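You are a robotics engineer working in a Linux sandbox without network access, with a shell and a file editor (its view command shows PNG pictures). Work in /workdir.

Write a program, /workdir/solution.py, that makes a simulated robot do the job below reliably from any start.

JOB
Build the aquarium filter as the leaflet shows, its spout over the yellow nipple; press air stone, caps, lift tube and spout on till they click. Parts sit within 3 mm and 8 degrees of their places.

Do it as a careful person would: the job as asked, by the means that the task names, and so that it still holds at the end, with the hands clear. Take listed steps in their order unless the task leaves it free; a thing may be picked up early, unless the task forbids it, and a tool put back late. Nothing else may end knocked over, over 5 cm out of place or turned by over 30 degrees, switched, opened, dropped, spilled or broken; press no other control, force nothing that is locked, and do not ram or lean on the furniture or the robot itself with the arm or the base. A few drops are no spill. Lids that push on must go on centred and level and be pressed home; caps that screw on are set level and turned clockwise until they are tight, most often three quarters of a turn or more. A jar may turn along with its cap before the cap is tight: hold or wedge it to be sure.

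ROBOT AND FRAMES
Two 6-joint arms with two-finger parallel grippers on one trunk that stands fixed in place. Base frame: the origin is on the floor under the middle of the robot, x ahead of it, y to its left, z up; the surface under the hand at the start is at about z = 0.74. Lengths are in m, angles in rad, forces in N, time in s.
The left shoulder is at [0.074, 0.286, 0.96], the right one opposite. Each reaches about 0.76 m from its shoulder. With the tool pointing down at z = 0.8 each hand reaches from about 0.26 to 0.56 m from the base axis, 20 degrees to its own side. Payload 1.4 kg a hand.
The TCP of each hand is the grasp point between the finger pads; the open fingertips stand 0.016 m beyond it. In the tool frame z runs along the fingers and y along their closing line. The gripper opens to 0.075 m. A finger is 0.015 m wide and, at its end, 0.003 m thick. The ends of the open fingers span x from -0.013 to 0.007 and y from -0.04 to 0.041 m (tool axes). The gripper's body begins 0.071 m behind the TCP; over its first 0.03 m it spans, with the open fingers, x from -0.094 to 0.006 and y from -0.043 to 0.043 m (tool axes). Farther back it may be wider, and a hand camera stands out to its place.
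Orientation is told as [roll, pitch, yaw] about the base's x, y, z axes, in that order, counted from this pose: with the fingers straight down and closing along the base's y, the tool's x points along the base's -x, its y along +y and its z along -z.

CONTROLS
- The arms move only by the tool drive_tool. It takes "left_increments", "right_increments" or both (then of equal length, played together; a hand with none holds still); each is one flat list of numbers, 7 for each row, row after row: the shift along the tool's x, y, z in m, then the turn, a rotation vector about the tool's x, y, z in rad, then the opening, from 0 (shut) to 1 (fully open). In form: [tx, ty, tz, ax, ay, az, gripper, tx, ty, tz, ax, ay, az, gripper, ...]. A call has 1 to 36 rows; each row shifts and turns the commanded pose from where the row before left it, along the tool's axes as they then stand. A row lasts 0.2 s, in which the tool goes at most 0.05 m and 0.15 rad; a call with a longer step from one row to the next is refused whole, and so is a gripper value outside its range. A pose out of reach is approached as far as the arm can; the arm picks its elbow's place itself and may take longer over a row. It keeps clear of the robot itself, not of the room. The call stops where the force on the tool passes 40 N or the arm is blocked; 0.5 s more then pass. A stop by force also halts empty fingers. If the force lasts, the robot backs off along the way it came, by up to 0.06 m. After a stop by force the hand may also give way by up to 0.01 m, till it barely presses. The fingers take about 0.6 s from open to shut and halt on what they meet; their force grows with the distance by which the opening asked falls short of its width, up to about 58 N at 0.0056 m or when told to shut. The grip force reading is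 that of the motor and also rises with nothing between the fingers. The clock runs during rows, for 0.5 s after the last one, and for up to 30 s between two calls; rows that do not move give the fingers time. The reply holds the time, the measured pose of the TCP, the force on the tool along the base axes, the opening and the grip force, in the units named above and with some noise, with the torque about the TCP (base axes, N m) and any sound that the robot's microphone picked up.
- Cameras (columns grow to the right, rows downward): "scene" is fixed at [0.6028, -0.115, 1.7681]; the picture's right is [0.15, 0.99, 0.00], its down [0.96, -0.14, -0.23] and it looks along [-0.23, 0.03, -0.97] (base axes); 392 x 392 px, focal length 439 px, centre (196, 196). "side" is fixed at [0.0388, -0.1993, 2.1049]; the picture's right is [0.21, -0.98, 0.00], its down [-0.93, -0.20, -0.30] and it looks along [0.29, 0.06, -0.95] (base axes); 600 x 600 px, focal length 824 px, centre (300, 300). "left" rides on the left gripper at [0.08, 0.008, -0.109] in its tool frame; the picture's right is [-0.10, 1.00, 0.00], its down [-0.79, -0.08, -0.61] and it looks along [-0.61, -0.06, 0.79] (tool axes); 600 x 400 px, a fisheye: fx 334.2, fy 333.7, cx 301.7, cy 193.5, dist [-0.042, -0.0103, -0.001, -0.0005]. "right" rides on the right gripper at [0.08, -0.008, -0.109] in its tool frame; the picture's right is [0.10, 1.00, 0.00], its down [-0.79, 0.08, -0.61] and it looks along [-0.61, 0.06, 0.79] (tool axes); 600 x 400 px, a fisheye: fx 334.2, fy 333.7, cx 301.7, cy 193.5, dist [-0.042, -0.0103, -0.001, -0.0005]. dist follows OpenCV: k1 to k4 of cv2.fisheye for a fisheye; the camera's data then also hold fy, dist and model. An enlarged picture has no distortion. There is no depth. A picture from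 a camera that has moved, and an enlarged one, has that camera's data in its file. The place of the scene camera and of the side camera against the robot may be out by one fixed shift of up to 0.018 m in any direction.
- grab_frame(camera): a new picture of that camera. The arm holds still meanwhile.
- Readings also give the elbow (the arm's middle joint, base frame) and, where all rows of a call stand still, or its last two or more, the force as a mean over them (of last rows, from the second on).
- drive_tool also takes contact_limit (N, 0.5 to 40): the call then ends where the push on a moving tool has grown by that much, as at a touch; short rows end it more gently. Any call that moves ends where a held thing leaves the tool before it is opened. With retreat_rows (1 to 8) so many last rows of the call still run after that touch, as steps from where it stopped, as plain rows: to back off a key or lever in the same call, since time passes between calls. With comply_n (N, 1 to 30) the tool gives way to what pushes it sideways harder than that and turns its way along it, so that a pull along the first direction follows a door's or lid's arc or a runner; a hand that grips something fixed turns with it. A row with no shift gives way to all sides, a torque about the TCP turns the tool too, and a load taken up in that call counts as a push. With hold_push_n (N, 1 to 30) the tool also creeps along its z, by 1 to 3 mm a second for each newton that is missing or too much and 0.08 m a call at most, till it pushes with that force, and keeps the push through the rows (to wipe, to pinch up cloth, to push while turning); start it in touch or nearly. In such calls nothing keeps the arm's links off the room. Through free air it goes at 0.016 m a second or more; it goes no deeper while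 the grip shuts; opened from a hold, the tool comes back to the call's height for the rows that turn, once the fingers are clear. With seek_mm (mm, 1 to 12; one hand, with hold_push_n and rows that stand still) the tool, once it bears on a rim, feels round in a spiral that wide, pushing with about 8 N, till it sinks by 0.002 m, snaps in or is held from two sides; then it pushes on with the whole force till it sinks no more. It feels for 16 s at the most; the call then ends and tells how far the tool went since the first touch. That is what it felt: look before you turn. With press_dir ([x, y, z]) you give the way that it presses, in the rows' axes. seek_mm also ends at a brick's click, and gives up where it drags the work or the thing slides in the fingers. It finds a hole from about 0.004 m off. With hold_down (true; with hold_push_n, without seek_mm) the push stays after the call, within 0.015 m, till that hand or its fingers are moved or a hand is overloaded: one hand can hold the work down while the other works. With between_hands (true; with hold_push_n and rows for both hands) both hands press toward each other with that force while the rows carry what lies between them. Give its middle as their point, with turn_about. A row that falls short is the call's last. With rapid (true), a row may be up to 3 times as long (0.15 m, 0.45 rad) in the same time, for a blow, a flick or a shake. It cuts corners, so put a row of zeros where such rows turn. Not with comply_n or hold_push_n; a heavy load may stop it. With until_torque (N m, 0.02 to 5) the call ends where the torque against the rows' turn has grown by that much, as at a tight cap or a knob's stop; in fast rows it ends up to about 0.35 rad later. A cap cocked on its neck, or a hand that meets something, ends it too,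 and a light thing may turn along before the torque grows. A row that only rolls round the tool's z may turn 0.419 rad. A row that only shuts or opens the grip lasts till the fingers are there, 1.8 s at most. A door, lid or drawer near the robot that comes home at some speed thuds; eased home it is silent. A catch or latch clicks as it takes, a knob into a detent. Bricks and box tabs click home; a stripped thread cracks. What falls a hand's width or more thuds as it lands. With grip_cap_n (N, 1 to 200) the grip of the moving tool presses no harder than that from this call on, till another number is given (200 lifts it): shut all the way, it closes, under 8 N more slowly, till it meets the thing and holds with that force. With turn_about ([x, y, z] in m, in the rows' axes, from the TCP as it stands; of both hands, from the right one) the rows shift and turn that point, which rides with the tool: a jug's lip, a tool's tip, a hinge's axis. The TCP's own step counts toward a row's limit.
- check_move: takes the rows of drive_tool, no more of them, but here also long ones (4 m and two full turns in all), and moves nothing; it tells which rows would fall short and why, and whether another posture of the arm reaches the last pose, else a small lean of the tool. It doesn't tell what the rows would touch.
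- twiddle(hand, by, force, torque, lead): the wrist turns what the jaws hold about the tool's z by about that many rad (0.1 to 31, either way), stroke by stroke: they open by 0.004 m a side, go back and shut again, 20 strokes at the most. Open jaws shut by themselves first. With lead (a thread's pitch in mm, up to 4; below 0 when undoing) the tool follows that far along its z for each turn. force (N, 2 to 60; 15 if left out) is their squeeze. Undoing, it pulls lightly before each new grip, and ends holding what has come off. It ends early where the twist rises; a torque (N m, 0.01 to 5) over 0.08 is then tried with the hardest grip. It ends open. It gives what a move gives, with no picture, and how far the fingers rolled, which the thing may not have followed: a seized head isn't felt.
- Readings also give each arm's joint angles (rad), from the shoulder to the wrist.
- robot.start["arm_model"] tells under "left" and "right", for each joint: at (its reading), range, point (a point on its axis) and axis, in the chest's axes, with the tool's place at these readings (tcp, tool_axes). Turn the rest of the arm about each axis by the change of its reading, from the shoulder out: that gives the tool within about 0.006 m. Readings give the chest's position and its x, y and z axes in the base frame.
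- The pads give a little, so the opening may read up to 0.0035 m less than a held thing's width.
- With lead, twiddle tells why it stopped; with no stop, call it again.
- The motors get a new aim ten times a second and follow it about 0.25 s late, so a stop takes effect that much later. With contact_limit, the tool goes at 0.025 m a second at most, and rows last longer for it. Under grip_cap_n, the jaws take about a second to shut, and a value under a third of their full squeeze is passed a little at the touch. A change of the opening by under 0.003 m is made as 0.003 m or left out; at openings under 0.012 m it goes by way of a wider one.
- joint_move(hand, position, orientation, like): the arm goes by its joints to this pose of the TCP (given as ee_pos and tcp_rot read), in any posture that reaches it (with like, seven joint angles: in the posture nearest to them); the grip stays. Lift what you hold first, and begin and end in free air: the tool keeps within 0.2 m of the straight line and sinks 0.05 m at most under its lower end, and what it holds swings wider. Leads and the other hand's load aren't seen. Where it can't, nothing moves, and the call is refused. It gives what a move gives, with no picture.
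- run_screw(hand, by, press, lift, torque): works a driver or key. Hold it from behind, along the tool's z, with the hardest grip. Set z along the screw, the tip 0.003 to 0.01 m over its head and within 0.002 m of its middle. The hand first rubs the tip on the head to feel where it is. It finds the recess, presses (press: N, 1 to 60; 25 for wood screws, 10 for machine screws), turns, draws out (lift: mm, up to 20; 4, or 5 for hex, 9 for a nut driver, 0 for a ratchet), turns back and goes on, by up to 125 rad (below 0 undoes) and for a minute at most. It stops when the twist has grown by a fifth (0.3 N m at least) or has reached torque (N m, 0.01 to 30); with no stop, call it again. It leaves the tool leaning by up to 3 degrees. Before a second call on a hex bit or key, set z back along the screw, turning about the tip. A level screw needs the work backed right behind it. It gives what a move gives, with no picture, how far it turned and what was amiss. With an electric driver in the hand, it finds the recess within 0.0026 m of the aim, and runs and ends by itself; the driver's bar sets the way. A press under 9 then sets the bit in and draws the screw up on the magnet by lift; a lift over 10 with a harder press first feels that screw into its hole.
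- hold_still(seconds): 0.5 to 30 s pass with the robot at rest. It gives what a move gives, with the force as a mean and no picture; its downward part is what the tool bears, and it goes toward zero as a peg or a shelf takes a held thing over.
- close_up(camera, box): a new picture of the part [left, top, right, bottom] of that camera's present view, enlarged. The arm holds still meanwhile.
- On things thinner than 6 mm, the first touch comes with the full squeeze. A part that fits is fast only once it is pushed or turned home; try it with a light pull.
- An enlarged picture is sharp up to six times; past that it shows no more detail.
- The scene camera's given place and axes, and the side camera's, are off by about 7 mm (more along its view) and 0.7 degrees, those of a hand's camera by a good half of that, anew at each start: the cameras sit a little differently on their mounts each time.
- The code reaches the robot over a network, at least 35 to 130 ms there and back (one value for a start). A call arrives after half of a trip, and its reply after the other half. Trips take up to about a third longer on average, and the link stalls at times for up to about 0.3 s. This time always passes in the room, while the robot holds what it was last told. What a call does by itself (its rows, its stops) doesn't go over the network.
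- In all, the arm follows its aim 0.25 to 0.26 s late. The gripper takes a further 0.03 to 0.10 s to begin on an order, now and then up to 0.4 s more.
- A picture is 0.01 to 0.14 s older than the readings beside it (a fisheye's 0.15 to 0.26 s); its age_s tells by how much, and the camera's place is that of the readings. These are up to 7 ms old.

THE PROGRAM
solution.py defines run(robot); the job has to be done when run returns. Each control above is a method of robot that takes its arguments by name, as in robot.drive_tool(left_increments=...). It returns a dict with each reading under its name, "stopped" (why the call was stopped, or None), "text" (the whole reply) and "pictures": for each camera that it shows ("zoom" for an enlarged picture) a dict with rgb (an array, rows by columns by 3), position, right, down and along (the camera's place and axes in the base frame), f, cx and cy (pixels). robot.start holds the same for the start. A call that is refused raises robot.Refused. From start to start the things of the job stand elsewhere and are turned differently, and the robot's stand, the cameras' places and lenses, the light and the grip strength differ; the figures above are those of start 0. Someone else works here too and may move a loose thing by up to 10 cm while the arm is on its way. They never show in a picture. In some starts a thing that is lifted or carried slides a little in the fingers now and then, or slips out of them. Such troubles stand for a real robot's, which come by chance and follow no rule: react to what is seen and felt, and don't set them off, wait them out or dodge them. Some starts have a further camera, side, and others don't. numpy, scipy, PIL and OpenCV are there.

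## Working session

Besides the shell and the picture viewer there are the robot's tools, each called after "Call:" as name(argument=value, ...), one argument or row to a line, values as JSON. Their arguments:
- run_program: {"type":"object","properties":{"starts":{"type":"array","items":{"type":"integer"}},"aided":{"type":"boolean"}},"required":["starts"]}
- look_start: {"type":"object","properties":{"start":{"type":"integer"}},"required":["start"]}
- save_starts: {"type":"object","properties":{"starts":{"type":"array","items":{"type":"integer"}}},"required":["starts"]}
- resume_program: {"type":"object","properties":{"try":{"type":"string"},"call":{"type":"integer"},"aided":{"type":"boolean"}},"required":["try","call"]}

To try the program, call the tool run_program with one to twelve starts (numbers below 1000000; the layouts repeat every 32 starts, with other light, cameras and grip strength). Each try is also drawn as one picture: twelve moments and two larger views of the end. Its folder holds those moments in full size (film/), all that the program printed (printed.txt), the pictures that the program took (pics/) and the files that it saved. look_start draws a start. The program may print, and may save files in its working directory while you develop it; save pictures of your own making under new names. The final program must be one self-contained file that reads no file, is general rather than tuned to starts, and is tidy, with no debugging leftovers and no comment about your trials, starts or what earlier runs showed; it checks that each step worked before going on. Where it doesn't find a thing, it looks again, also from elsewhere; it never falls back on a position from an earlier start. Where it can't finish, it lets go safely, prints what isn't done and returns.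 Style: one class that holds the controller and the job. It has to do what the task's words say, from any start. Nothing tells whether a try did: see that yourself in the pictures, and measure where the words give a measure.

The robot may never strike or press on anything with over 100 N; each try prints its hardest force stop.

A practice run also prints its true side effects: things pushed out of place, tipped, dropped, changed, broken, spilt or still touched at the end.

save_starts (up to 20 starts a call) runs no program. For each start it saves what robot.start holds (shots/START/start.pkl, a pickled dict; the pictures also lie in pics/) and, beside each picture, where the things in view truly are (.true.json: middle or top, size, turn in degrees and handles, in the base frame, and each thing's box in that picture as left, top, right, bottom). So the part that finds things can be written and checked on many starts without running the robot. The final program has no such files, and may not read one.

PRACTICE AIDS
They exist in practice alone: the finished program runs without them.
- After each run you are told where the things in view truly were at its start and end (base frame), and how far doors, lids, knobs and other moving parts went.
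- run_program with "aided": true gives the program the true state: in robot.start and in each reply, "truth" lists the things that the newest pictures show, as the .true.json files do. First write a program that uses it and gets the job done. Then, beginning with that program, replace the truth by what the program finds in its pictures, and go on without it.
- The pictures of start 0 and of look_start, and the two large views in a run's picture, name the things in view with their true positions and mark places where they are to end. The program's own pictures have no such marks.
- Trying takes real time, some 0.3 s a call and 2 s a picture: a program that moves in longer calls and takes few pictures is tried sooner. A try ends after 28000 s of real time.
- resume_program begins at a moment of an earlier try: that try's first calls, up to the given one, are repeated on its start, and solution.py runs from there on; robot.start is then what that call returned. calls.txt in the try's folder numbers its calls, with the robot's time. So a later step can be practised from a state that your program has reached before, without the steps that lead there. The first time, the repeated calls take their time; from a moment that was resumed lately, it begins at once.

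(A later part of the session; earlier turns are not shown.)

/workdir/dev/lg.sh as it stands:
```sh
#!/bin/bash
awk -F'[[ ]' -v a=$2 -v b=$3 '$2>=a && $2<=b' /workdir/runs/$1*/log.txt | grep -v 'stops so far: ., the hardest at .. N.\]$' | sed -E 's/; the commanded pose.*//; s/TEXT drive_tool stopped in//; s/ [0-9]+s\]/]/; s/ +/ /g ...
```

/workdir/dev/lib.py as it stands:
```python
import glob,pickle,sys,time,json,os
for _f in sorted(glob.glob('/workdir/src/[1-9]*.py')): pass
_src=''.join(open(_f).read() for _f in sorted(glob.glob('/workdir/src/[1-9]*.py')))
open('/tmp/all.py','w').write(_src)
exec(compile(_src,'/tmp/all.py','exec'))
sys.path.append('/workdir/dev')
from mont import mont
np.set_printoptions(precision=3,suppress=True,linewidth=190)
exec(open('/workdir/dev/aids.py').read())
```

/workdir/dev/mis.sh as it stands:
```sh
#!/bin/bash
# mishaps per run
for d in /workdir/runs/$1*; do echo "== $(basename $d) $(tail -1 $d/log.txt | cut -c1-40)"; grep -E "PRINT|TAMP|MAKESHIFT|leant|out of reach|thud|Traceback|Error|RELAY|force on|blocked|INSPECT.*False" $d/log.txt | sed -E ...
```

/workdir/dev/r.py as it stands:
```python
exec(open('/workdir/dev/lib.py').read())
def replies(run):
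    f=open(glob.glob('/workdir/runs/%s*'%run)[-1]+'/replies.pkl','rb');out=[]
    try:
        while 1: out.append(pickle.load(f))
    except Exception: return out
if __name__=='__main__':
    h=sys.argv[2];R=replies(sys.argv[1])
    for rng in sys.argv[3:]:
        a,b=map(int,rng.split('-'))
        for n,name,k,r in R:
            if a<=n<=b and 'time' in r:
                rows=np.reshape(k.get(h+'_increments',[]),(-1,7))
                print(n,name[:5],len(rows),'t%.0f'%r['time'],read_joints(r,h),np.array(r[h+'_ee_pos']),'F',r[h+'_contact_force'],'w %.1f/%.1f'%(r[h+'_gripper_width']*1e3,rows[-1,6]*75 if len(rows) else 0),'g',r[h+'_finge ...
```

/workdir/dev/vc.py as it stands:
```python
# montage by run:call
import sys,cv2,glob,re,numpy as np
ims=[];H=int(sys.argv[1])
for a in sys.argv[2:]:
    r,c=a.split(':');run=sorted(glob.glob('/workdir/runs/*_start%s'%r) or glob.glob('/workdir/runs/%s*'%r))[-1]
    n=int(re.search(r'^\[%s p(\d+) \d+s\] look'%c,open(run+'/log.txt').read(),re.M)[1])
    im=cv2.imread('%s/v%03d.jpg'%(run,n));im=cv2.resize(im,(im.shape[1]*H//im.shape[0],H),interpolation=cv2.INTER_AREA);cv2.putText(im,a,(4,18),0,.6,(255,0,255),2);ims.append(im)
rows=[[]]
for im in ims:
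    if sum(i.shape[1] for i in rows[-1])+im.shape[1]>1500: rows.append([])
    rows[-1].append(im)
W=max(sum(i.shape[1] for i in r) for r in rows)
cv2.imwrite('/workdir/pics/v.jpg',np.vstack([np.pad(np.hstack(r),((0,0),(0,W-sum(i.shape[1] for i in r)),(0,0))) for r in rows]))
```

Call:
run_program(
  starts=[78,79,82,83,84,85,86,87,88,89,90,91],
)

```text
start 78: the program ran to its end; ended at 1981 s after 1272 calls; force stops 0; side effects: none; picture: runs/026_start78/film.png
truly, at the start (base frame, m): green media cup middle [0.434, 0.084, 0.758], turned 28.0 degrees; ceramic filter ring middle [0.693, 0.188, 0.752], turned 165.0 degrees; green cup lid middle [0.447, 0.219, 0.747], turned -40.0 degrees; coarse black sponge middle [0.427, -0.142, 0.757], turned 32.0 degrees; fine blue sponge middle [0.625, 0.083, 0.752], turned -137.0 degrees; green media cup middle [0.439, -0.429, 0.758], turned 86.0 degrees; ceramic filter ring middle [0.629, -0.213, 0.752], turned -18.0 degrees; green cup lid middle [0.449, -0.276, 0.747], turned -74.0 degrees; coarse black sponge middle [0.618, -0.106, 0.757], turned 1.0 degrees; fine blue sponge middle [0.57, -0.302, 0.752], turned 39.0 degrees; black end cap middle [0.427, -0.068, 0.748], turned -22.0 degrees; black end cap middle [0.777, -0.414, 0.748], turned 45.0 degrees; blue air stone middle [0.376, -0.256, 0.747], turned -10.0 degrees; clear lift tube middle [0.537, 0.113, 0.755], turned 86.0 degrees; green outlet spout middle [0.535, -0.396, 0.755], turned 171.0 degrees; lavender soap middle [0.4, 0.405, 0.75], turned -86.0 degrees
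truly, at the end (base frame, m): green media cup middle [0.53, -0.051, 0.78], turned -17.0 degrees; green cup lid middle [0.53, -0.05, 0.799], turned -79.0 degrees; coarse black sponge middle [0.53, -0.17, 0.823], turned 31.0 degrees; fine blue sponge middle [0.529, -0.05, 0.853], turned -142.0 degrees; green media cup middle [0.53, -0.17, 0.78], turned 119.0 degrees; green cup lid middle [0.53, -0.17, 0.799], turned -64.0 degrees; coarse black sponge middle [0.53, -0.051, 0.823], turned 22.0 degrees; fine blue sponge middle [0.531, -0.17, 0.853], turned 56.0 degrees; black end cap middle [0.53, -0.05, 0.876], turned -7.0 degrees; black end cap middle [0.777, -0.414, 0.748], turned 45.0 degrees; blue air stone middle [0.53, -0.11, 0.789], turned 153.0 degrees; clear lift tube middle [0.537, 0.113, 0.755], turned 86.0 degrees; green outlet spout middle [0.535, -0.396, 0.755], turned 171.0 degrees; lavender soap middle [0.4, 0.405, 0.75], turned -86.0 degrees; red mailer right front ear middle [0.374, 0.605, 0.741], turned to -0.0 degrees (shut 90.0, open 0.0); red mailer right inner wall middle [0.461, 0.526, 0.741], turned to 0.0 degrees (shut 90.0, open 0.0)
truly, parts that move: red mailer right front ear turns from 90 (shut) to 0 (open) degrees: -0 at the start, -0 to -0 on the way, -0 at the end; red mailer right inner wall turns from 90 (shut) to 0 (open) degrees: 0 at the start, 0 to 0 on the way, 0 at the end

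start 79: the program ran to its end; ended at 1176 s after 722 calls; force stops 0; side effects: none; picture: runs/026_start79/film.png
truly, at the start (base frame, m): green media cup middle [0.54, 0.21, 0.758], turned -27.0 degrees; ceramic filter ring middle [0.445, 0.155, 0.752], turned 69.0 degrees; green cup lid middle [0.437, 0.255, 0.747], turned 28.0 degrees; coarse black sponge middle [0.622, 0.098, 0.757], turned -88.0 degrees; fine blue sponge middle [0.339, 0.224, 0.752], turned 72.0 degrees; green media cup middle [0.605, -0.121, 0.758], turned -31.0 degrees; ceramic filter ring middle [0.425, 0.065, 0.752], turned -32.0 degrees; green cup lid middle [0.544, -0.239, 0.747], turned -115.0 degrees; coarse black sponge middle [0.43, -0.286, 0.757], turned 77.0 degrees; fine blue sponge middle [0.707, -0.279, 0.752], turned -50.0 degrees; black end cap middle [0.343, 0.138, 0.748], turned 113.0 degrees; black end cap middle [0.445, -0.043, 0.748], turned -132.0 degrees; blue air stone middle [0.735, 0.285, 0.747], turned -55.0 degrees; clear lift tube middle [0.443, 0.383, 0.755], turned -72.0 degrees; green outlet spout middle [0.441, -0.11, 0.755], turned 131.0 degrees; weighted filter base middle [0.53, 0.04, 0.81], turned -90.0 degrees
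truly, at the end (base frame, m): green media cup middle [0.53, 0.1, 0.78], turned -57.0 degrees; green cup lid middle [0.529, 0.1, 0.799], turned 7.0 degrees; coarse black sponge middle [0.531, 0.1, 0.823], turned -95.0 degrees; fine blue sponge middle [0.53, 0.1, 0.853], turned 56.0 degrees; green media cup middle [0.53, -0.019, 0.78], turned -26.0 degrees; green cup lid middle [0.53, -0.02, 0.799], turned -95.0 degrees; coarse black sponge middle [0.53, -0.019, 0.823], turned 115.0 degrees; fine blue sponge middle [0.53, -0.02, 0.853], turned -18.0 degrees; black end cap middle [0.53, 0.1, 0.876], turned 127.0 degrees; black end cap middle [0.53, -0.02, 0.876], turned -118.0 degrees; clear lift tube middle [0.53, 0.04, 0.835], turned 129.0 degrees; green outlet spout middle [0.52, 0.04, 0.915], turned -91.0 degrees; lavender soap middle [0.4, 0.555, 0.75], turned -86.0 degrees; marigold seed box middle [0.5, 0.555, 0.749], turned -86.0 degrees
truly, parts that move: red mailer right front ear turns from 90 (shut) to 0 (open) degrees: -0 at the start, -0 to -0 on the way, -0 at the end

start 82: the program ran to its end; ended at 1093 s after 704 calls; force stops 0; side effects: none; picture: runs/026_start82/film.png
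truly, at the start (base frame, m): green media cup middle [0.368, 0.094, 0.758], turned 62.0 degrees; ceramic filter ring middle [0.525, 0.131, 0.752], turned -24.0 degrees; green cup lid middle [0.368, 0.259, 0.747], turned -77.0 degrees; coarse black sponge middle [0.577, 0.018, 0.757], turned -92.0 degrees; fine blue sponge middle [0.342, -0.171, 0.752], turned 163.0 degrees; green media cup middle [0.723, -0.383, 0.758], turned 19.0 degrees; ceramic filter ring middle [0.563, -0.27, 0.752], turned -171.0 degrees; green cup lid middle [0.318, -0.258, 0.747], turned 69.0 degrees; coarse black sponge middle [0.442, -0.397, 0.757], turned -5.0 degrees; fine blue sponge middle [0.593, -0.191, 0.752], turned -95.0 degrees; black end cap middle [0.347, -0.009, 0.748], turned -134.0 degrees; black end cap middle [0.41, -0.292, 0.748], turned -102.0 degrees; blue air stone middle [0.457, 0.024, 0.747], turned -51.0 degrees; clear lift tube middle [0.559, -0.085, 0.755], turned -86.0 degrees; green outlet spout middle [0.524, -0.374, 0.755], turned 100.0 degrees; weighted filter base middle [0.48, -0.11, 0.81], turned -90.0 degrees
truly, at the end (base frame, m): green media cup middle [0.478, -0.05, 0.78], turned 62.0 degrees; green cup lid middle [0.478, -0.05, 0.799], turned -101.0 degrees; coarse black sponge middle [0.478, -0.05, 0.823], turned -45.0 degrees; fine blue sponge middle [0.478, -0.05, 0.853], turned -173.0 degrees; green media cup middle [0.48, -0.17, 0.78], turned 7.0 degrees; green cup lid middle [0.48, -0.17, 0.799], turned 84.0 degrees; coarse black sponge middle [0.48, -0.17, 0.823], turned 4.0 degrees; fine blue sponge middle [0.48, -0.17, 0.853], turned -130.0 degrees; black end cap middle [0.478, -0.05, 0.876], turned -148.0 degrees; black end cap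 middle [0.48, -0.17, 0.876], turned -87.0 degrees; blue air stone middle [0.479, -0.11, 0.789], turned -165.0 degrees; clear lift tube middle [0.479, -0.11, 0.835], turned -119.0 degrees; green outlet spout middle [0.469, -0.11, 0.915], turned -89.0 degrees; lavender soap middle [0.35, 0.405, 0.75], turned -86.0 degrees; red mailer right front ear middle [0.324, 0.605, 0.741], turned to -0.0 degrees (shut 90.0, open 0.0); red mailer right inner wall middle [0.411, 0.526, 0.741], turned to 0.0 degrees (shut 90.0, open 0.0)
truly, parts that move: red mailer right front ear turns from 90 (shut) to 0 (open) degrees: -0 at the start, -0 to -0 on the way, -0 at the end; red mailer right inner wall turns from 90 (shut) to 0 (open) degrees: 0 at the start, 0 to 0 on the way, 0 at the end

start 83: the program ran to its end; ended at 1265 s after 742 calls; force stops 0; side effects: none; picture: runs/026_start83/film.png
truly, at the start (base frame, m): green media cup middle [0.387, 0.304, 0.758], turned -119.0 degrees; ceramic filter ring middle [0.674, 0.318, 0.752], turned 20.0 degrees; green cup lid middle [0.292, 0.255, 0.747], turned 125.0 degrees; coarse black sponge middle [0.563, 0.179, 0.757], turned 104.0 degrees; fine blue sponge middle [0.48, 0.273, 0.752], turned 144.0 degrees; green media cup middle [0.589, -0.112, 0.758], turned -38.0 degrees; ceramic filter ring middle [0.39, -0.084, 0.752], turned 113.0 degrees; green cup lid middle [0.377, -0.195, 0.747], turned -48.0 degrees; coarse black sponge middle [0.358, 0.025, 0.757], turned 148.0 degrees; fine blue sponge middle [0.451, -0.323, 0.752], turned -137.0 degrees; black end cap middle [0.443, 0.177, 0.748], turned -107.0 degrees; black end cap middle [0.36, -0.301, 0.748], turned -68.0 degrees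; blue air stone middle [0.471, -0.217, 0.747], turned 115.0 degrees; clear lift tube middle [0.549, -0.195, 0.755], turned -75.0 degrees; green outlet spout middle [0.28, -0.174, 0.755], turned -134.0 degrees; weighted filter base middle [0.48, -0.01, 0.81], turned -90.0 degrees
truly, at the end (base frame, m): green media cup middle [0.48, 0.049, 0.78], turned -130.0 degrees; ceramic filter ring middle [0.479, 0.05, 0.778], turned 5.0 degrees; green cup lid middle [0.48, 0.05, 0.799], turned 155.0 degrees; coarse black sponge middle [0.481, 0.05, 0.823], turned 85.0 degrees; fine blue sponge middle [0.48, 0.05, 0.853], turned 130.0 degrees; green media cup middle [0.48, -0.069, 0.78], turned -82.0 degrees; ceramic filter ring middle [0.479, -0.07, 0.778], turned 120.0 degrees; green cup lid middle [0.48, -0.07, 0.799], turned -33.0 degrees; coarse black sponge middle [0.479, -0.07, 0.823], turned 141.0 degrees; fine blue sponge middle [0.48, -0.07, 0.853], turned -102.0 degrees; black end cap middle [0.48, 0.05, 0.876], turned -124.0 degrees; black end cap middle [0.48, -0.07, 0.876], turned -39.0 degrees; blue air stone middle [0.48, -0.01, 0.789], turned -114.0 degrees; clear lift tube middle [0.48, -0.01, 0.835], turned -104.0 degrees; green outlet spout middle [0.47, -0.01, 0.915], turned -89.0 degrees; lavender soap middle [0.35, 0.505, 0.75], turned -86.0 degrees

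start 84: the program ran to its end; ended at 1175 s after 692 calls; force stops 0; side effects: none; picture: runs/026_start84/film.png
truly, at the start (base frame, m): green media cup middle [0.415, 0.262, 0.758], turned 76.0 degrees; ceramic filter ring middle [0.312, 0.305, 0.752], turned 136.0 degrees; green cup lid middle [0.531, 0.482, 0.747], turned -41.0 degrees; coarse black sponge middle [0.587, 0.16, 0.757], turned -102.0 degrees; fine blue sponge middle [0.477, 0.385, 0.752], turned -114.0 degrees; green media cup middle [0.655, -0.226, 0.758], turned 35.0 degrees; ceramic filter ring middle [0.42, -0.122, 0.752], turned 78.0 degrees; green cup lid middle [0.269, 0.188, 0.747], turned -174.0 degrees; coarse black sponge middle [0.573, -0.115, 0.757], turned 174.0 degrees; fine blue sponge middle [0.456, -0.208, 0.752], turned -83.0 degrees; black end cap middle [0.688, 0.394, 0.748], turned 38.0 degrees; black end cap middle [0.399, 0.155, 0.748], turned 121.0 degrees; blue air stone middle [0.38, 0.074, 0.747], turned 86.0 degrees; clear lift tube middle [0.738, 0.412, 0.755], turned -44.0 degrees; green outlet spout middle [0.586, -0.009, 0.755], turned -162.0 degrees; weighted filter base middle [0.48, 0.09, 0.81], turned -90.0 degrees
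truly, at the end (base frame, m): green media cup middle [0.48, 0.15, 0.78], turned 83.0 degrees; ceramic filter ring middle [0.481, 0.15, 0.778], turned 78.0 degrees; green cup lid middle [0.48, 0.15, 0.799], turned -70.0 degrees; coarse black sponge middle [0.481, 0.15, 0.823], turned -65.0 degrees; fine blue sponge middle [0.48, 0.15, 0.853], turned -138.0 degrees; green media cup middle [0.48, 0.03, 0.78], turned 66.0 degrees; ceramic filter ring middle [0.48, 0.031, 0.778], turned 93.0 degrees; green cup lid middle [0.48, 0.03, 0.799], turned 157.0 degrees; coarse black sponge middle [0.48, 0.03, 0.823], turned -169.0 degrees; fine blue sponge middle [0.48, 0.03, 0.853], turned -47.0 degrees; black end cap middle [0.48, 0.15, 0.876], turned 41.0 degrees; black end cap middle [0.48, 0.03, 0.876], turned 58.0 degrees; clear lift tube middle [0.48, 0.09, 0.835], turned 159.0 degrees; green outlet spout middle [0.47, 0.09, 0.915], turned -91.0 degrees; lavender soap middle [0.35, 0.605, 0.75], turned -86.0 degrees; marigold seed box middle [0.45, 0.605, 0.749], turned -86.0 degrees

start 85: the program ran to its end; ended at 1045 s after 607 calls; force stops 0; side effects: none; picture: runs/026_start85/film.png
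truly, at the start (base frame, m): green media cup middle [0.567, 0.07, 0.758], turned 170.0 degrees; ceramic filter ring middle [0.332, 0.301, 0.752], turned -18.0 degrees; green cup lid middle [0.301, -0.008, 0.747], turned 158.0 degrees; coarse black sponge middle [0.439, 0.31, 0.757], turned 108.0 degrees; fine blue sponge middle [0.373, 0.161, 0.752], turned -167.0 degrees; green media cup middle [0.561, -0.298, 0.758], turned 99.0 degrees; ceramic filter ring middle [0.391, 0.061, 0.752], turned -3.0 degrees; green cup lid middle [0.388, -0.184, 0.747], turned -141.0 degrees; coarse black sponge middle [0.461, -0.293, 0.757], turned -114.0 degrees; fine blue sponge middle [0.588, -0.129, 0.752], turned -118.0 degrees; black end cap middle [0.621, 0.271, 0.748], turned -9.0 degrees; black end cap middle [0.365, -0.337, 0.748], turned 163.0 degrees; blue air stone middle [0.4, -0.011, 0.747], turned -130.0 degrees; clear lift tube middle [0.559, -0.049, 0.755], turned -123.0 degrees; green outlet spout middle [0.476, -0.172, 0.755], turned 87.0 degrees; weighted filter base middle [0.48, -0.01, 0.81], turned -90.0 degrees
truly, at the end (base frame, m): green media cup middle [0.481, 0.05, 0.78], turned -177.0 degrees; green cup lid middle [0.48, 0.05, 0.799], turned 172.0 degrees; coarse black sponge middle [0.48, 0.05, 0.823], turned 70.0 degrees; fine blue sponge middle [0.48, 0.05, 0.853], turned 167.0 degrees; green media cup middle [0.48, -0.07, 0.78], turned 108.0 degrees; ceramic filter ring middle [0.478, -0.07, 0.778], turned -4.0 degrees; green cup lid middle [0.479, -0.07, 0.799], turned -126.0 degrees; coarse black sponge middle [0.479, -0.07, 0.823], turned -72.0 degrees; fine blue sponge middle [0.479, -0.07, 0.853], turned -98.0 degrees; black end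 cap middle [0.48, 0.05, 0.876], turned -57.0 degrees; black end cap middle [0.479, -0.07, 0.876], turned -153.0 degrees; blue air stone middle [0.48, -0.01, 0.789], turned -150.0 degrees; clear lift tube middle [0.48, -0.01, 0.835], turned 105.0 degrees; green outlet spout middle [0.47, -0.01, 0.915], turned -91.0 degrees; lavender soap middle [0.35, 0.505, 0.75], turned -86.0 degrees; marigold seed box middle [0.45, 0.505, 0.749], turned -86.0 degrees

start 86: the program ran to its end; ended at 1275 s after 723 calls; force stops 0; side effects: none; picture: runs/026_start86/film.png
truly, at the start (base frame, m): green media cup middle [0.543, 0.33, 0.758], turned -61.0 degrees; ceramic filter ring middle [0.452, 0.31, 0.752], turned 161.0 degrees; green cup lid middle [0.358, 0.394, 0.747], turned 59.0 degrees; coarse black sponge middle [0.368, 0.224, 0.757], turned 41.0 degrees; fine blue sponge middle [0.662, 0.354, 0.752], turned -94.0 degrees; green media cup middle [0.606, -0.285, 0.758], turned 18.0 degrees; ceramic filter ring middle [0.385, -0.072, 0.752], turned 168.0 degrees; green cup lid middle [0.339, -0.226, 0.747], turned 131.0 degrees; coarse black sponge middle [0.439, -0.221, 0.757], turned 101.0 degrees; fine blue sponge middle [0.585, -0.147, 0.752], turned 14.0 degrees; black end cap middle [0.346, 0.031, 0.748], turned -38.0 degrees; black end cap middle [0.418, -0.296, 0.748], turned 92.0 degrees; blue air stone middle [0.308, -0.147, 0.747], turned 131.0 degrees; clear lift tube middle [0.586, 0.055, 0.755], turned 74.0 degrees; green outlet spout middle [0.558, 0.204, 0.755], turned -57.0 degrees; lavender soap middle [0.35, 0.555, 0.75], turned -86.0 degrees
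truly, at the end (base frame, m): green media cup middle [0.48, 0.1, 0.78], turned -93.0 degrees; green cup lid middle [0.479, 0.1, 0.799], turned 15.0 degrees; coarse black sponge middle [0.48, 0.1, 0.823], turned 19.0 degrees; fine blue sponge middle [0.48, 0.1, 0.853], turned -126.0 degrees; green media cup middle [0.48, -0.019, 0.78], turned 35.0 degrees; green cup lid middle [0.48, -0.02, 0.799], turned 145.0 degrees; coarse black sponge middle [0.48, -0.02, 0.823], turned 107.0 degrees; fine blue sponge middle [0.48, -0.02, 0.853], turned 25.0 degrees; black end cap middle [0.48, 0.1, 0.876], turned -36.0 degrees; black end cap middle [0.48, -0.02, 0.876], turned 135.0 degrees; blue air stone middle [0.48, 0.04, 0.789], turned 150.0 degrees; clear lift tube middle [0.48, 0.04, 0.835], turned -165.0 degrees; green outlet spout middle [0.47, 0.04, 0.915], turned -91.0 degrees; lavender soap middle [0.35, 0.555, 0.75], turned -86.0 degrees; marigold seed box middle [0.45, 0.555, 0.749], turned -86.0 degrees; red mailer right inner wall middle [0.411, 0.676, 0.741], turned to 0.0 degrees (shut 90.0, open 0.0)
truly, parts that move: red mailer right inner wall turns from 90 (shut) to 0 (open) degrees: 0 at the start, 0 to 0 on the way, 0 at the end

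start 87: the program ran to its end; ended at 1005 s after 601 calls; force stops 0; side effects: none; picture: runs/026_start87/film.png
truly, at the start (base frame, m): green media cup middle [0.395, 0.243, 0.758], turned -8.0 degrees; ceramic filter ring middle [0.339, 0.046, 0.752], turned 105.0 degrees; green cup lid middle [0.51, 0.35, 0.747], turned 137.0 degrees; coarse black sponge middle [0.611, 0.27, 0.757], turned 84.0 degrees; fine blue sponge middle [0.584, 0.081, 0.752], turned -174.0 degrees; green media cup middle [0.609, -0.322, 0.758], turned 10.0 degrees; ceramic filter ring middle [0.511, -0.283, 0.752], turned -170.0 degrees; green cup lid middle [0.416, -0.187, 0.747], turned -108.0 degrees; coarse black sponge middle [0.312, -0.278, 0.757], turned -129.0 degrees; fine blue sponge middle [0.591, -0.128, 0.752], turned -87.0 degrees; black end cap middle [0.306, 0.132, 0.748], turned 118.0 degrees; black end cap middle [0.491, -0.189, 0.748], turned -170.0 degrees; blue air stone middle [0.378, 0.137, 0.747], turned -176.0 degrees; clear lift tube middle [0.458, 0.127, 0.755], turned 50.0 degrees; green outlet spout middle [0.357, -0.029, 0.755], turned 57.0 degrees; weighted filter base middle [0.48, -0.01, 0.81], turned -90.0 degrees
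truly, at the end (base frame, m): green media cup middle [0.48, 0.051, 0.78], turned 25.0 degrees; ceramic filter ring middle [0.479, 0.05, 0.778], turned 121.0 degrees; green cup lid middle [0.48, 0.05, 0.799], turned 119.0 degrees; coarse black sponge middle [0.48, 0.05, 0.823], turned 66.0 degrees; fine blue sponge middle [0.48, 0.05, 0.853], turned -148.0 degrees; green media cup middle [0.48, -0.07, 0.78], turned 39.0 degrees; ceramic filter ring middle [0.48, -0.071, 0.778], turned -151.0 degrees; green cup lid middle [0.48, -0.07, 0.799], turned -92.0 degrees; coarse black sponge middle [0.48, -0.07, 0.823], turned -109.0 degrees; fine blue sponge middle [0.479, -0.07, 0.853], turned -73.0 degrees; black end cap middle [0.48, 0.05, 0.876], turned 133.0 degrees; black end cap middle [0.48, -0.07, 0.876], turned -155.0 degrees; blue air stone middle [0.48, -0.01, 0.789], turned -150.0 degrees; clear lift tube middle [0.48, -0.01, 0.835], turned 180.0 degrees; green outlet spout middle [0.47, -0.01, 0.915], turned -89.0 degrees; lavender soap middle [0.35, 0.505, 0.75], turned -86.0 degrees

start 88: the program ran to its end; ended at 1296 s after 828 calls; force stops 0; side effects: none; picture: runs/026_start88/film.png
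truly, at the start (base frame, m): green media cup middle [0.375, 0.121, 0.758], turned 25.0 degrees; ceramic filter ring middle [0.466, 0.206, 0.752], turned -166.0 degrees; green cup lid middle [0.38, 0.424, 0.747], turned 48.0 degrees; coarse black sponge middle [0.568, 0.215, 0.757], turned -122.0 degrees; fine blue sponge middle [0.481, 0.322, 0.752], turned 75.0 degrees; green media cup middle [0.669, -0.283, 0.758], turned -53.0 degrees; ceramic filter ring middle [0.313, -0.201, 0.752], turned 137.0 degrees; green cup lid middle [0.575, -0.178, 0.747], turned 63.0 degrees; coarse black sponge middle [0.409, -0.223, 0.757], turned 90.0 degrees; fine blue sponge middle [0.538, -0.286, 0.752], turned 161.0 degrees; black end cap middle [0.489, -0.129, 0.748], turned 45.0 degrees; black end cap middle [0.336, -0.021, 0.748], turned -60.0 degrees; blue air stone middle [0.402, -0.05, 0.747], turned -30.0 degrees; clear lift tube middle [0.315, 0.222, 0.755], turned 43.0 degrees; green outlet spout middle [0.586, 0.089, 0.755], turned -88.0 degrees; weighted filter base middle [0.48, 0.04, 0.81], turned -90.0 degrees
truly, at the end (base frame, m): green media cup middle [0.479, 0.1, 0.78], turned 49.0 degrees; green cup lid middle [0.479, 0.1, 0.799], turned -12.0 degrees; coarse black sponge middle [0.48, 0.1, 0.823], turned -135.0 degrees; fine blue sponge middle [0.481, 0.1, 0.853], turned 43.0 degrees; green media cup middle [0.48, -0.019, 0.78], turned -41.0 degrees; green cup lid middle [0.48, -0.02, 0.799], turned 76.0 degrees; coarse black sponge middle [0.479, -0.02, 0.823], turned 105.0 degrees; fine blue sponge middle [0.479, -0.02, 0.853], turned -166.0 degrees; black end cap middle [0.48, -0.02, 0.876], turned 63.0 degrees; black end cap middle [0.48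, 0.1, 0.876], turned -45.0 degrees; clear lift tube middle [0.48, 0.04, 0.835], turned -16.0 degrees; green outlet spout middle [0.471, 0.044, 0.915], turned -114.0 degrees; lavender soap middle [0.35, 0.555, 0.75], turned -86.0 degrees; marigold seed box middle [0.45, 0.555, 0.749], turned -86.0 degrees; red mailer right inner wall middle [0.411, 0.676, 0.741], turned to 0.0 degrees (shut 90.0, open 0.0); red mailer right front ear middle [0.324, 0.755, 0.741], turned to -0.0 degrees (shut 90.0, open 0.0)
truly, parts that move: red mailer right inner wall turns from 90 (shut) to 0 (open) degrees: 0 at the start, 0 to 0 on the way, 0 at the end; red mailer right front ear turns from 90 (shut) to 0 (open) degrees: -0 at the start, -0 to -0 on the way, -0 at the end

start 89: the program ran to its end; ended at 1035 s after 637 calls; force stops 0; side effects: none; picture: runs/026_start89/film.png
truly, at the start (base frame, m): green media cup middle [0.412, 0.259, 0.758], turned 155.0 degrees; ceramic filter ring middle [0.377, 0.097, 0.752], turned -126.0 degrees; green cup lid middle [0.302, 0.366, 0.747], turned -79.0 degrees; coarse black sponge middle [0.441, 0.381, 0.757], turned -96.0 degrees; fine blue sponge middle [0.558, 0.261, 0.752], turned -114.0 degrees; green media cup middle [0.348, -0.156, 0.758], turned -120.0 degrees; ceramic filter ring middle [0.582, -0.179, 0.752], turned 75.0 degrees; green cup lid middle [0.49, -0.144, 0.747], turned 7.0 degrees; coarse black sponge middle [0.291, -0.047, 0.757], turned 39.0 degrees; fine blue sponge middle [0.621, -0.279, 0.752], turned -51.0 degrees; black end cap middle [0.61, 0.332, 0.748], turned -100.0 degrees; black end cap middle [0.385, -0.227, 0.748], turned -9.0 degrees; blue air stone middle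 [0.312, 0.121, 0.747], turned 70.0 degrees; clear lift tube middle [0.587, 0.11, 0.755], turned 102.0 degrees; green outlet spout middle [0.386, 0.005, 0.755], turned 57.0 degrees; weighted filter base middle [0.48, 0.04, 0.81], turned -90.0 degrees
truly, at the end (base frame, m): green media cup middle [0.48, 0.1, 0.78], turned 170.0 degrees; ceramic filter ring middle [0.479, 0.1, 0.778], turned -140.0 degrees; green cup lid middle [0.479, 0.1, 0.799], turned -155.0 degrees; coarse black sponge middle [0.479, 0.1, 0.823], turned -137.0 degrees; fine blue sponge middle [0.48, 0.1, 0.853], turned -138.0 degrees; green media cup middle [0.48, -0.021, 0.78], turned -154.0 degrees; ceramic filter ring middle [0.48, -0.021, 0.778], turned 88.0 degrees; green cup lid middle [0.48, -0.02, 0.799], turned 23.0 degrees; coarse black sponge middle [0.48, -0.021, 0.823], turned 74.0 degrees; fine blue sponge middle [0.48, -0.02, 0.853], turned -15.0 degrees; black end cap middle [0.48, 0.1, 0.876], turned -120.0 degrees; black end cap middle [0.48, -0.02, 0.876], turned 7.0 degrees; blue air stone middle [0.48, 0.04, 0.789], turned 169.0 degrees; clear lift tube middle [0.48, 0.04, 0.835], turned -149.0 degrees; green outlet spout middle [0.47, 0.04, 0.915], turned -89.0 degrees; lavender soap middle [0.35, 0.555, 0.75], turned -86.0 degrees

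start 90: the program ran to its end; ended at 1150 s after 698 calls; force stops 0; side effects: none; picture: runs/026_start90/film.png
truly, at the start (base frame, m): green media cup middle [0.435, 0.416, 0.758], turned -145.0 degrees; ceramic filter ring middle [0.487, 0.252, 0.752], turned -165.0 degrees; green cup lid middle [0.472, 0.161, 0.747], turned -75.0 degrees; coarse black sponge middle [0.673, 0.157, 0.757], turned -67.0 degrees; fine blue sponge middle [0.409, 0.244, 0.752], turned -172.0 degrees; green media cup middle [0.646, -0.16, 0.758], turned 23.0 degrees; ceramic filter ring middle [0.528, -0.175, 0.752], turned 13.0 degrees; green cup lid middle [0.574, -0.272, 0.747], turned -158.0 degrees; coarse black sponge middle [0.436, -0.227, 0.757], turned -153.0 degrees; fine blue sponge middle [0.397, -0.01, 0.752], turned -102.0 degrees; black end cap middle [0.734, 0.298, 0.748], turned 116.0 degrees; black end cap middle [0.754, -0.234, 0.748], turned 149.0 degrees; blue air stone middle [0.462, -0.029, 0.747], turned -107.0 degrees; clear lift tube middle [0.422, 0.05, 0.755], turned 21.0 degrees; green outlet spout middle [0.592, 0.244, 0.755], turned -8.0 degrees; lavender soap middle [0.45, 0.555, 0.75], turned -86.0 degrees
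truly, at the end (base frame, m): green media cup middle [0.58, 0.099, 0.78], turned 169.0 degrees; ceramic filter ring middle [0.58, 0.1, 0.778], turned 166.0 degrees; green cup lid middle [0.58, 0.1, 0.799], turned -89.0 degrees; coarse black sponge middle [0.58, 0.1, 0.823], turned -77.0 degrees; fine blue sponge middle [0.579, 0.1, 0.853], turned -174.0 degrees; green media cup middle [0.58, -0.02, 0.78], turned 84.0 degrees; ceramic filter ring middle [0.579, -0.021, 0.778], turned 45.0 degrees; green cup lid middle [0.58, -0.02, 0.799], turned -150.0 degrees; coarse black sponge middle [0.58, -0.02, 0.823], turned -116.0 degrees; fine blue sponge middle [0.58, -0.02, 0.853], turned -101.0 degrees; black end cap middle [0.58, 0.1, 0.876], turned 44.0 degrees; black end cap middle [0.58, -0.02, 0.876], turned 175.0 degrees; blue air stone middle [0.58, 0.04, 0.789], turned -143.0 degrees; clear lift tube middle [0.58, 0.04, 0.835], turned -134.0 degrees; green outlet spout middle [0.57, 0.04, 0.915], turned -90.0 degrees; lavender soap middle [0.45, 0.555, 0.75], turned -86.0 degrees

start 91: the program ran to its end; ended at 1110 s after 657 calls; force stops 0; side effects: none; picture: runs/026_start91/film.png
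truly, at the start (base frame, m): green media cup middle [0.355, 0.031, 0.758], turned 113.0 degrees; ceramic filter ring middle [0.632, 0.052, 0.752], turned 40.0 degrees; green cup lid middle [0.373, 0.162, 0.747], turned 48.0 degrees; coarse black sponge middle [0.551, 0.177, 0.757], turned 162.0 degrees; fine blue sponge middle [0.756, 0.216, 0.752], turned -152.0 degrees; green media cup middle [0.41, -0.377, 0.758], turned 64.0 degrees; ceramic filter ring middle [0.344, -0.094, 0.752], turned 76.0 degrees; green cup lid middle [0.526, -0.312, 0.747], turned 16.0 degrees; coarse black sponge middle [0.645, -0.333, 0.757], turned 1.0 degrees; fine blue sponge middle [0.469, -0.218, 0.752], turned -109.0 degrees; black end cap middle [0.442, -0.059, 0.748], turned 150.0 degrees; black end cap middle [0.369, -0.268, 0.748], turned 166.0 degrees; blue air stone middle [0.614, 0.273, 0.747], turned 145.0 degrees; clear lift tube middle [0.442, 0.018, 0.755], turned 17.0 degrees; green outlet spout middle [0.631, -0.034, 0.761], turned -19.0 degrees; weighted filter base middle [0.53, -0.06, 0.81], turned -90.0 degrees
truly, at the end (base frame, m): green media cup middle [0.53, 0.0, 0.78], turned 113.0 degrees; ceramic filter ring middle [0.529, 0.0, 0.778], turned 43.0 degrees; green cup lid middle [0.529, 0.0, 0.799], turned 34.0 degrees; coarse black sponge middle [0.53, 0.0, 0.823], turned 160.0 degrees; fine blue sponge middle [0.529, 0.0, 0.853], turned 179.0 degrees; green media cup middle [0.53, -0.12, 0.78], turned 97.0 degrees; green cup lid middle [0.529, -0.12, 0.799], turned 47.0 degrees; coarse black sponge middle [0.529, -0.12, 0.823], turned 21.0 degrees; fine blue sponge middle [0.53, -0.12, 0.853], turned -86.0 degrees; black end cap middle [0.53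, 0.0, 0.876], turned 149.0 degrees; black end cap middle [0.53, -0.12, 0.876], turned 166.0 degrees; blue air stone middle [0.53, -0.06, 0.789], turned -157.0 degrees; clear lift tube middle [0.53, -0.06, 0.835], turned 152.0 degrees; green outlet spout middle [0.52, -0.06, 0.915], turned -89.0 degrees; lavender soap middle [0.4, 0.455, 0.75], turned -86.0 degrees; red mailer right front ear middle [0.374, 0.655, 0.741], turned to -0.0 degrees (shut 90.0, open 0.0)
truly, parts that move: red mailer right front ear turns from 90 (shut) to 0 (open) degrees: -0 at the start, -0 to -0 on the way, -0 at the end
```

```bash
cd /workdir; dev/mis.sh 026 | cut -c1-900; cat runs/026_start78/printed.txt | tail -3
```

```text
== 026_start78 [1272 p758 3112s] END
[192] unseated ring [192] TAMP ring 1 [195] the base is not where it was. [221] TAMP ring 1 [223] the base is not where it was. [279] TAMP ring 1 [281] the base is not where it was. [307] TAMP ring 1 [309] the base is not where it was. [335] TAMP ring 1 [337] the base is not where it was. [393] TAMP ring 1 [395] the base is not where it was. [421] TAMP ring 1 [423] the base is not where it was. [449] TAMP ring 1 [451] the base is not where it was. [509] TAMP ring 1 [511] the base is not where it was. [537] TAMP ring 1 [552] the ring is not on the base. [873] MAKESHIFT cap inf [873] the cap is out of reach. [902] MAKESHIFT cap inf [902] the cap is out of reach. [957] MAKESHIFT cap inf [957] the cap is out of reach. [982] MAKESHIFT cap inf [982] the cap is out of reach. [1007] MAKESHIFT cap inf [1007] the cap is out of reach. [1062] MAKESHIFT cap inf [1062] the cap is out of reach. [1087] 
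== 026_start79 [722 p242 2275s] END
[52] MAKESHIFT air stone 7.45700119731011 left 0.0195 [  5.4 137.   76.6  14.8  36.7  26.8 [69] relay air stone [71] the air stone needs another grip. [293] the lid is not where it was. [580] the base is not where it was. [648] unseated lift tube [702] unseated spout [722] The filter is built. 
== 026_start82 [704 p237 2197s] END
[442] the base is not where it was. [482] TAMP blue sponge 1 [681] unseated spout [704] The filter is built. 
== 026_start83 [742 p256 2341s] END
[54] relay air stone [93] the air stone is not seen in the hand. [160] unseated air stone [296] the ring slipped out. [608] relay lift tube [668] unseated lift tube [686] relay spout [742] The filter is built. 
== 026_start84 [692 p213 2217s] END
[99] unseated air stone [499] unseated cap [552] relay lift tube [606] unseated lift tube [624] relay spout [675] unseated spout [692] The filter is built. 
== 026_start85 [607 p186 2188s] END
[479] relay lift tube [534] unseated lift tube [586] unseated spout [607] The filter is built. 
== 026_start86 [723 p251 2503s] END
[203] the ring is not where it was. [528] the cap is not seen in the hand. [634] unseated lift tube [651] relay spout [702] unseated spout [723] The filter is built. 
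== 026_start87 [601 p196 2095s] END
[533] unseated lift tube [549] relay spout [601] The filter is built. 
== 026_start88 [828 p330 2570s] END
[58] relay spout [79] the spout is not where it was. [272] the lid is gone. [582] the lift tube slipped out. [624] the base is not where it was. [701] the lift tube slipped out. [767] unseated lift tube [828] The filter is built. 
== 026_start89 [637 p214 2051s] END
[64] the lid is not where it was. [123] unseated air stone [584] relay spout [637] The filter is built. 
== 026_start90 [698 p202 2290s] END
[62] relay air stone [537] unseated cap [594] unseated lift tube [616] relay spout [678] unseated spout [698] The filter is built. 
== 026_start91 [657 p191 2134s] END
[56] relay air stone [108] unseated air stone [582] unseated lift tube [637] unseated spout [657] The filter is built. 
```

```bash
cd /workdir; n=$(grep "CHECKPOINT spout" runs/026_start88/log.txt | sed -E 's/\[([0-9]+).*/\1/'); dev/lg.sh 026_start88 $n 900 150 | grep -v settle
```

```text
[789 p320] look left [-0.5 1.2 -0.2] 
[789 p320] INSPECT lift tube 0 [ 1.1 -0.1 19.8] True
[789 p320] CHECKPOINT spout0
[789 p320] PLAN spout 0 [435.1 87.8 16.4] cost 3.9 left seat tilts [54. 35.9] fall 0.0 w 52.0 0.4s
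[791 p321] look left [ 0.1 -0.1 0.1] spou:0.49/100%/8
[793 p322] look left [ 0. -0.1 -0.2] spou:0.31/100%/36
[798 p322] grasp spout left w 52.0
[800 p323] look left [-0.4 -0.1 -0.3] *spou:0.49/81%/0
[802 p324] look left [ 0.2 0.5 -0.1] base:0.45/35%/8 +blac:0.17/42%/1 +cap:0.36/100%/3 +blac:0.21/37%/1 +cap:0.24/100%/1 *spou:0.59/83%/1 +cup:0.39/47
[803 p325] look left [-0. -0.2 0.1] base:0.58/27%/150 +blac:0.32/43%/18 +cap:0.27/47%/11 +blac:0.31/42%/4 *spou:0.57/83%/0
[805 p326] look left [-0.1 -0.2 0.1] base:0.56/26%/88 +blac:0.34/42%/17 +cap:0.28/38%/15 +blac:0.31/44%/5 *spou:0.57/83%/1
[807 p327] look right [-0.3 0.2 0.6] +blac:0.47/50%/4 +lid:0.39/37%/12 +cap:0.44/100%/2 +cap:0.44/100%/1 *spou:0.68/86%/14
[808 p328] look right [-0. -0.1 -0.1] +cap:0.42/100%/9 *spou:0.64/85%/14
[812 p328] lean 3 [ -0.8 0.3 164. ] F [ 6. -1.4 1.9] clicks 0
[813 p328] lean 7 [ 0.3 2.8 156.4] F [-1.6 -1.4 3.6] clicks 0
[814 p328] lean 0 [ 0.2 2.3 155.5] F [-3. 0.8 0.6] clicks 0
[814 p328] lower spout [ -0. 0.1 170.7] -> [ 0.2 2.3 155.5] tilt [ 0.3 -1.1] over 1.5 True
[815 p329] look left [-0.5 -0.6 1.4] base:0.60/25%/10 +blac:0.25/42%/11 +blac:0.46/49%/8 +cup:0.58/36%/30 *spou:0.52/82%/25 +lid:0.45/33%/183
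[817 p329] lean 3 [ -0.7 -0.3 157.4] F [0.6 0.2 3.2] clicks 0
[818 p329] lean 7 [ -0.8 -0.6 157.8] F [-0.9 0.3 6.3] clicks 0
[819 p329] lean 0 [ -1.1 -1.1 157.2] F [-0.7 1.5 -0.4] clicks 0
[819 p329] lower spout [ -0.4 1.3 157. ] -> [ -1.1 -1.1 157.2] tilt [ 0.1 -0.1] over 3.2 True
[821 p329] lean 10 [ -1.1 -1.4 157.9] F [ 3.8 -0.5 11. ] clicks 0
[822 p329] TEXT drive_tool None ['heard: snap']
[822 p329] lean 14 [ -2.5 -1.5 156.7] F [ 3. -1.6 14.3] clicks 1
[823 p329] lean 0 [ -1.4 -0.9 155.8] F [-0.6 -0.1 0.9] clicks 1
[826 p330] look left [ 0.6 1. -0.3] base:0.52/47%/5 +blac:0.15/41%/14 +lid:0.68/31%/88 +cap:0.34/100%/1 +blac:0.20/49%/202 +cap:0.28/100%/3 +cup:0.42/
[826 p330] INSPECT spout 0 [ 0.1 0.5 154.8] True
[828 p330] PRINT The filter is built.
[828 p330] END
```

```bash
cd /workdir; python3 dev/vc.py 330 88:791 88:793 88:800 88:805 88:807 88:808 88:815 88:826; python3 dev/r.py 026_start88 left 796-800 808-826
```

```text
796 drive 3 t1238 [-0.247  0.583  2.376 -0.539  0.62   0.538] [0.417 0.13  0.758] F [0.1, 0.5, 1.8] w 69.6/70.0 g 0.1 
797 drive 3 t1239 [-0.245  0.583  2.376 -0.531  0.622  0.531] [0.415 0.13  0.758] F [0.1, 0.2, -1.2] w 69.6/70.0 g 0.1 
798 drive 4 t1241 [-0.245  0.583  2.376 -0.527  0.621  0.531] [0.414 0.13  0.757] F [0.2, 0.1, 0.0] w 52.0/0.0 g 36.1 
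799 drive 6 t1243 [-0.245  0.405  2.354 -0.33   0.62   0.531] [0.417 0.13  0.805] F [-1.6, 0.0, -3.1] w 52.0/0.0 g 36.3 
809 drive 3 t1265 [-0.284  0.633  1.349  1.014  0.594 -1.906] [0.472 0.047 0.945] F [0.5, 0.0, 1.3] w 52.0/0.0 g 36.0 
810 drive 3 t1266 [-0.277  0.641  1.363  0.997  0.606 -1.904] [0.473 0.049 0.94 ] F [1.7, -0.9, 1.2] w 52.0/0.0 g 36.5 
811 drive 3 t1267 [-0.282  0.641  1.369  0.989  0.613 -1.904] [0.471 0.046 0.94 ] F [3.3, 0.7, 4.2] w 52.0/0.0 g 36.2 
812 drive 3 t1268 [-0.28   0.64   1.376  0.987  0.607 -1.906] [0.471 0.047 0.938] F [6.0, -1.4, 1.9] w 52.0/0.0 g 35.9 
813 drive 3 t1269 [-0.283  0.649  1.381  0.984  0.576 -1.909] [0.471 0.05  0.928] F [-1.6, -1.4, 3.6] w 52.0/0.0 g 35.8 
814 drive 3 t1271 [-0.285  0.648  1.38   0.978  0.583 -1.909] [0.472 0.048 0.93 ] F [-3.0, 0.8, 0.6] w 52.0/0.0 g 35.8 
816 drive 3 t1273 [-0.278  0.649  1.386  0.967  0.597 -1.906] [0.473 0.049 0.93 ] F [-0.2, -0.1, 2.1] w 52.0/0.0 g 36.5 
817 drive 3 t1274 [-0.279  0.649  1.386  0.969  0.594 -1.904] [0.472 0.049 0.929] F [0.6, 0.2, 3.2] w 52.0/0.0 g 35.8 
818 drive 3 t1276 [-0.28   0.649  1.387  0.973  0.585 -1.904] [0.472 0.05  0.928] F [-0.9, 0.3, 6.3] w 52.0/0.0 g 36.0 
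819 drive 3 t1277 [-0.281  0.648  1.386  0.967  0.597 -1.904] [0.472 0.048 0.93 ] F [-0.7, 1.5, -0.4] w 52.0/0.0 g 35.9 
820 drive 4 t1278 [-0.281  0.648  1.386  0.967  0.597 -1.904] [0.472 0.048 0.93 ] F [0.8, -0.5, 1.0] w 52.0/0.0 g 51.1 
821 drive 3 t1279 [-0.282  0.646  1.395  0.963  0.585 -1.908] [0.471 0.049 0.927] F [3.8, -0.5, 11.0] w 52.0/0.0 g 50.8 
822 drive 3 t1281 [-0.283  0.647  1.4    0.965  0.581 -1.908] [0.47  0.05  0.925] F [3.0, -1.6, 14.3] w 52.0/0.0 g 51.0 
823 drive 3 t1282 [-0.281  0.644  1.4    0.953  0.597 -1.908] [0.472 0.048 0.929] F [-0.6, -0.1, 0.9] w 52.0/0.0 g 51.6 
824 drive 4 t1283 [-0.28   0.643  1.401  0.953  0.597 -1.908] [0.472 0.048 0.929] F [1.6, -0.5, 1.7] w 70.0/70.0 g 0.1 
825 drive 6 t1286 [-0.281  0.62   1.248  1.127  0.599 -1.908] [0.473 0.047 0.977] F [0.4, 0.0, -2.0] w 70.0/70.0 g 0.1 
```

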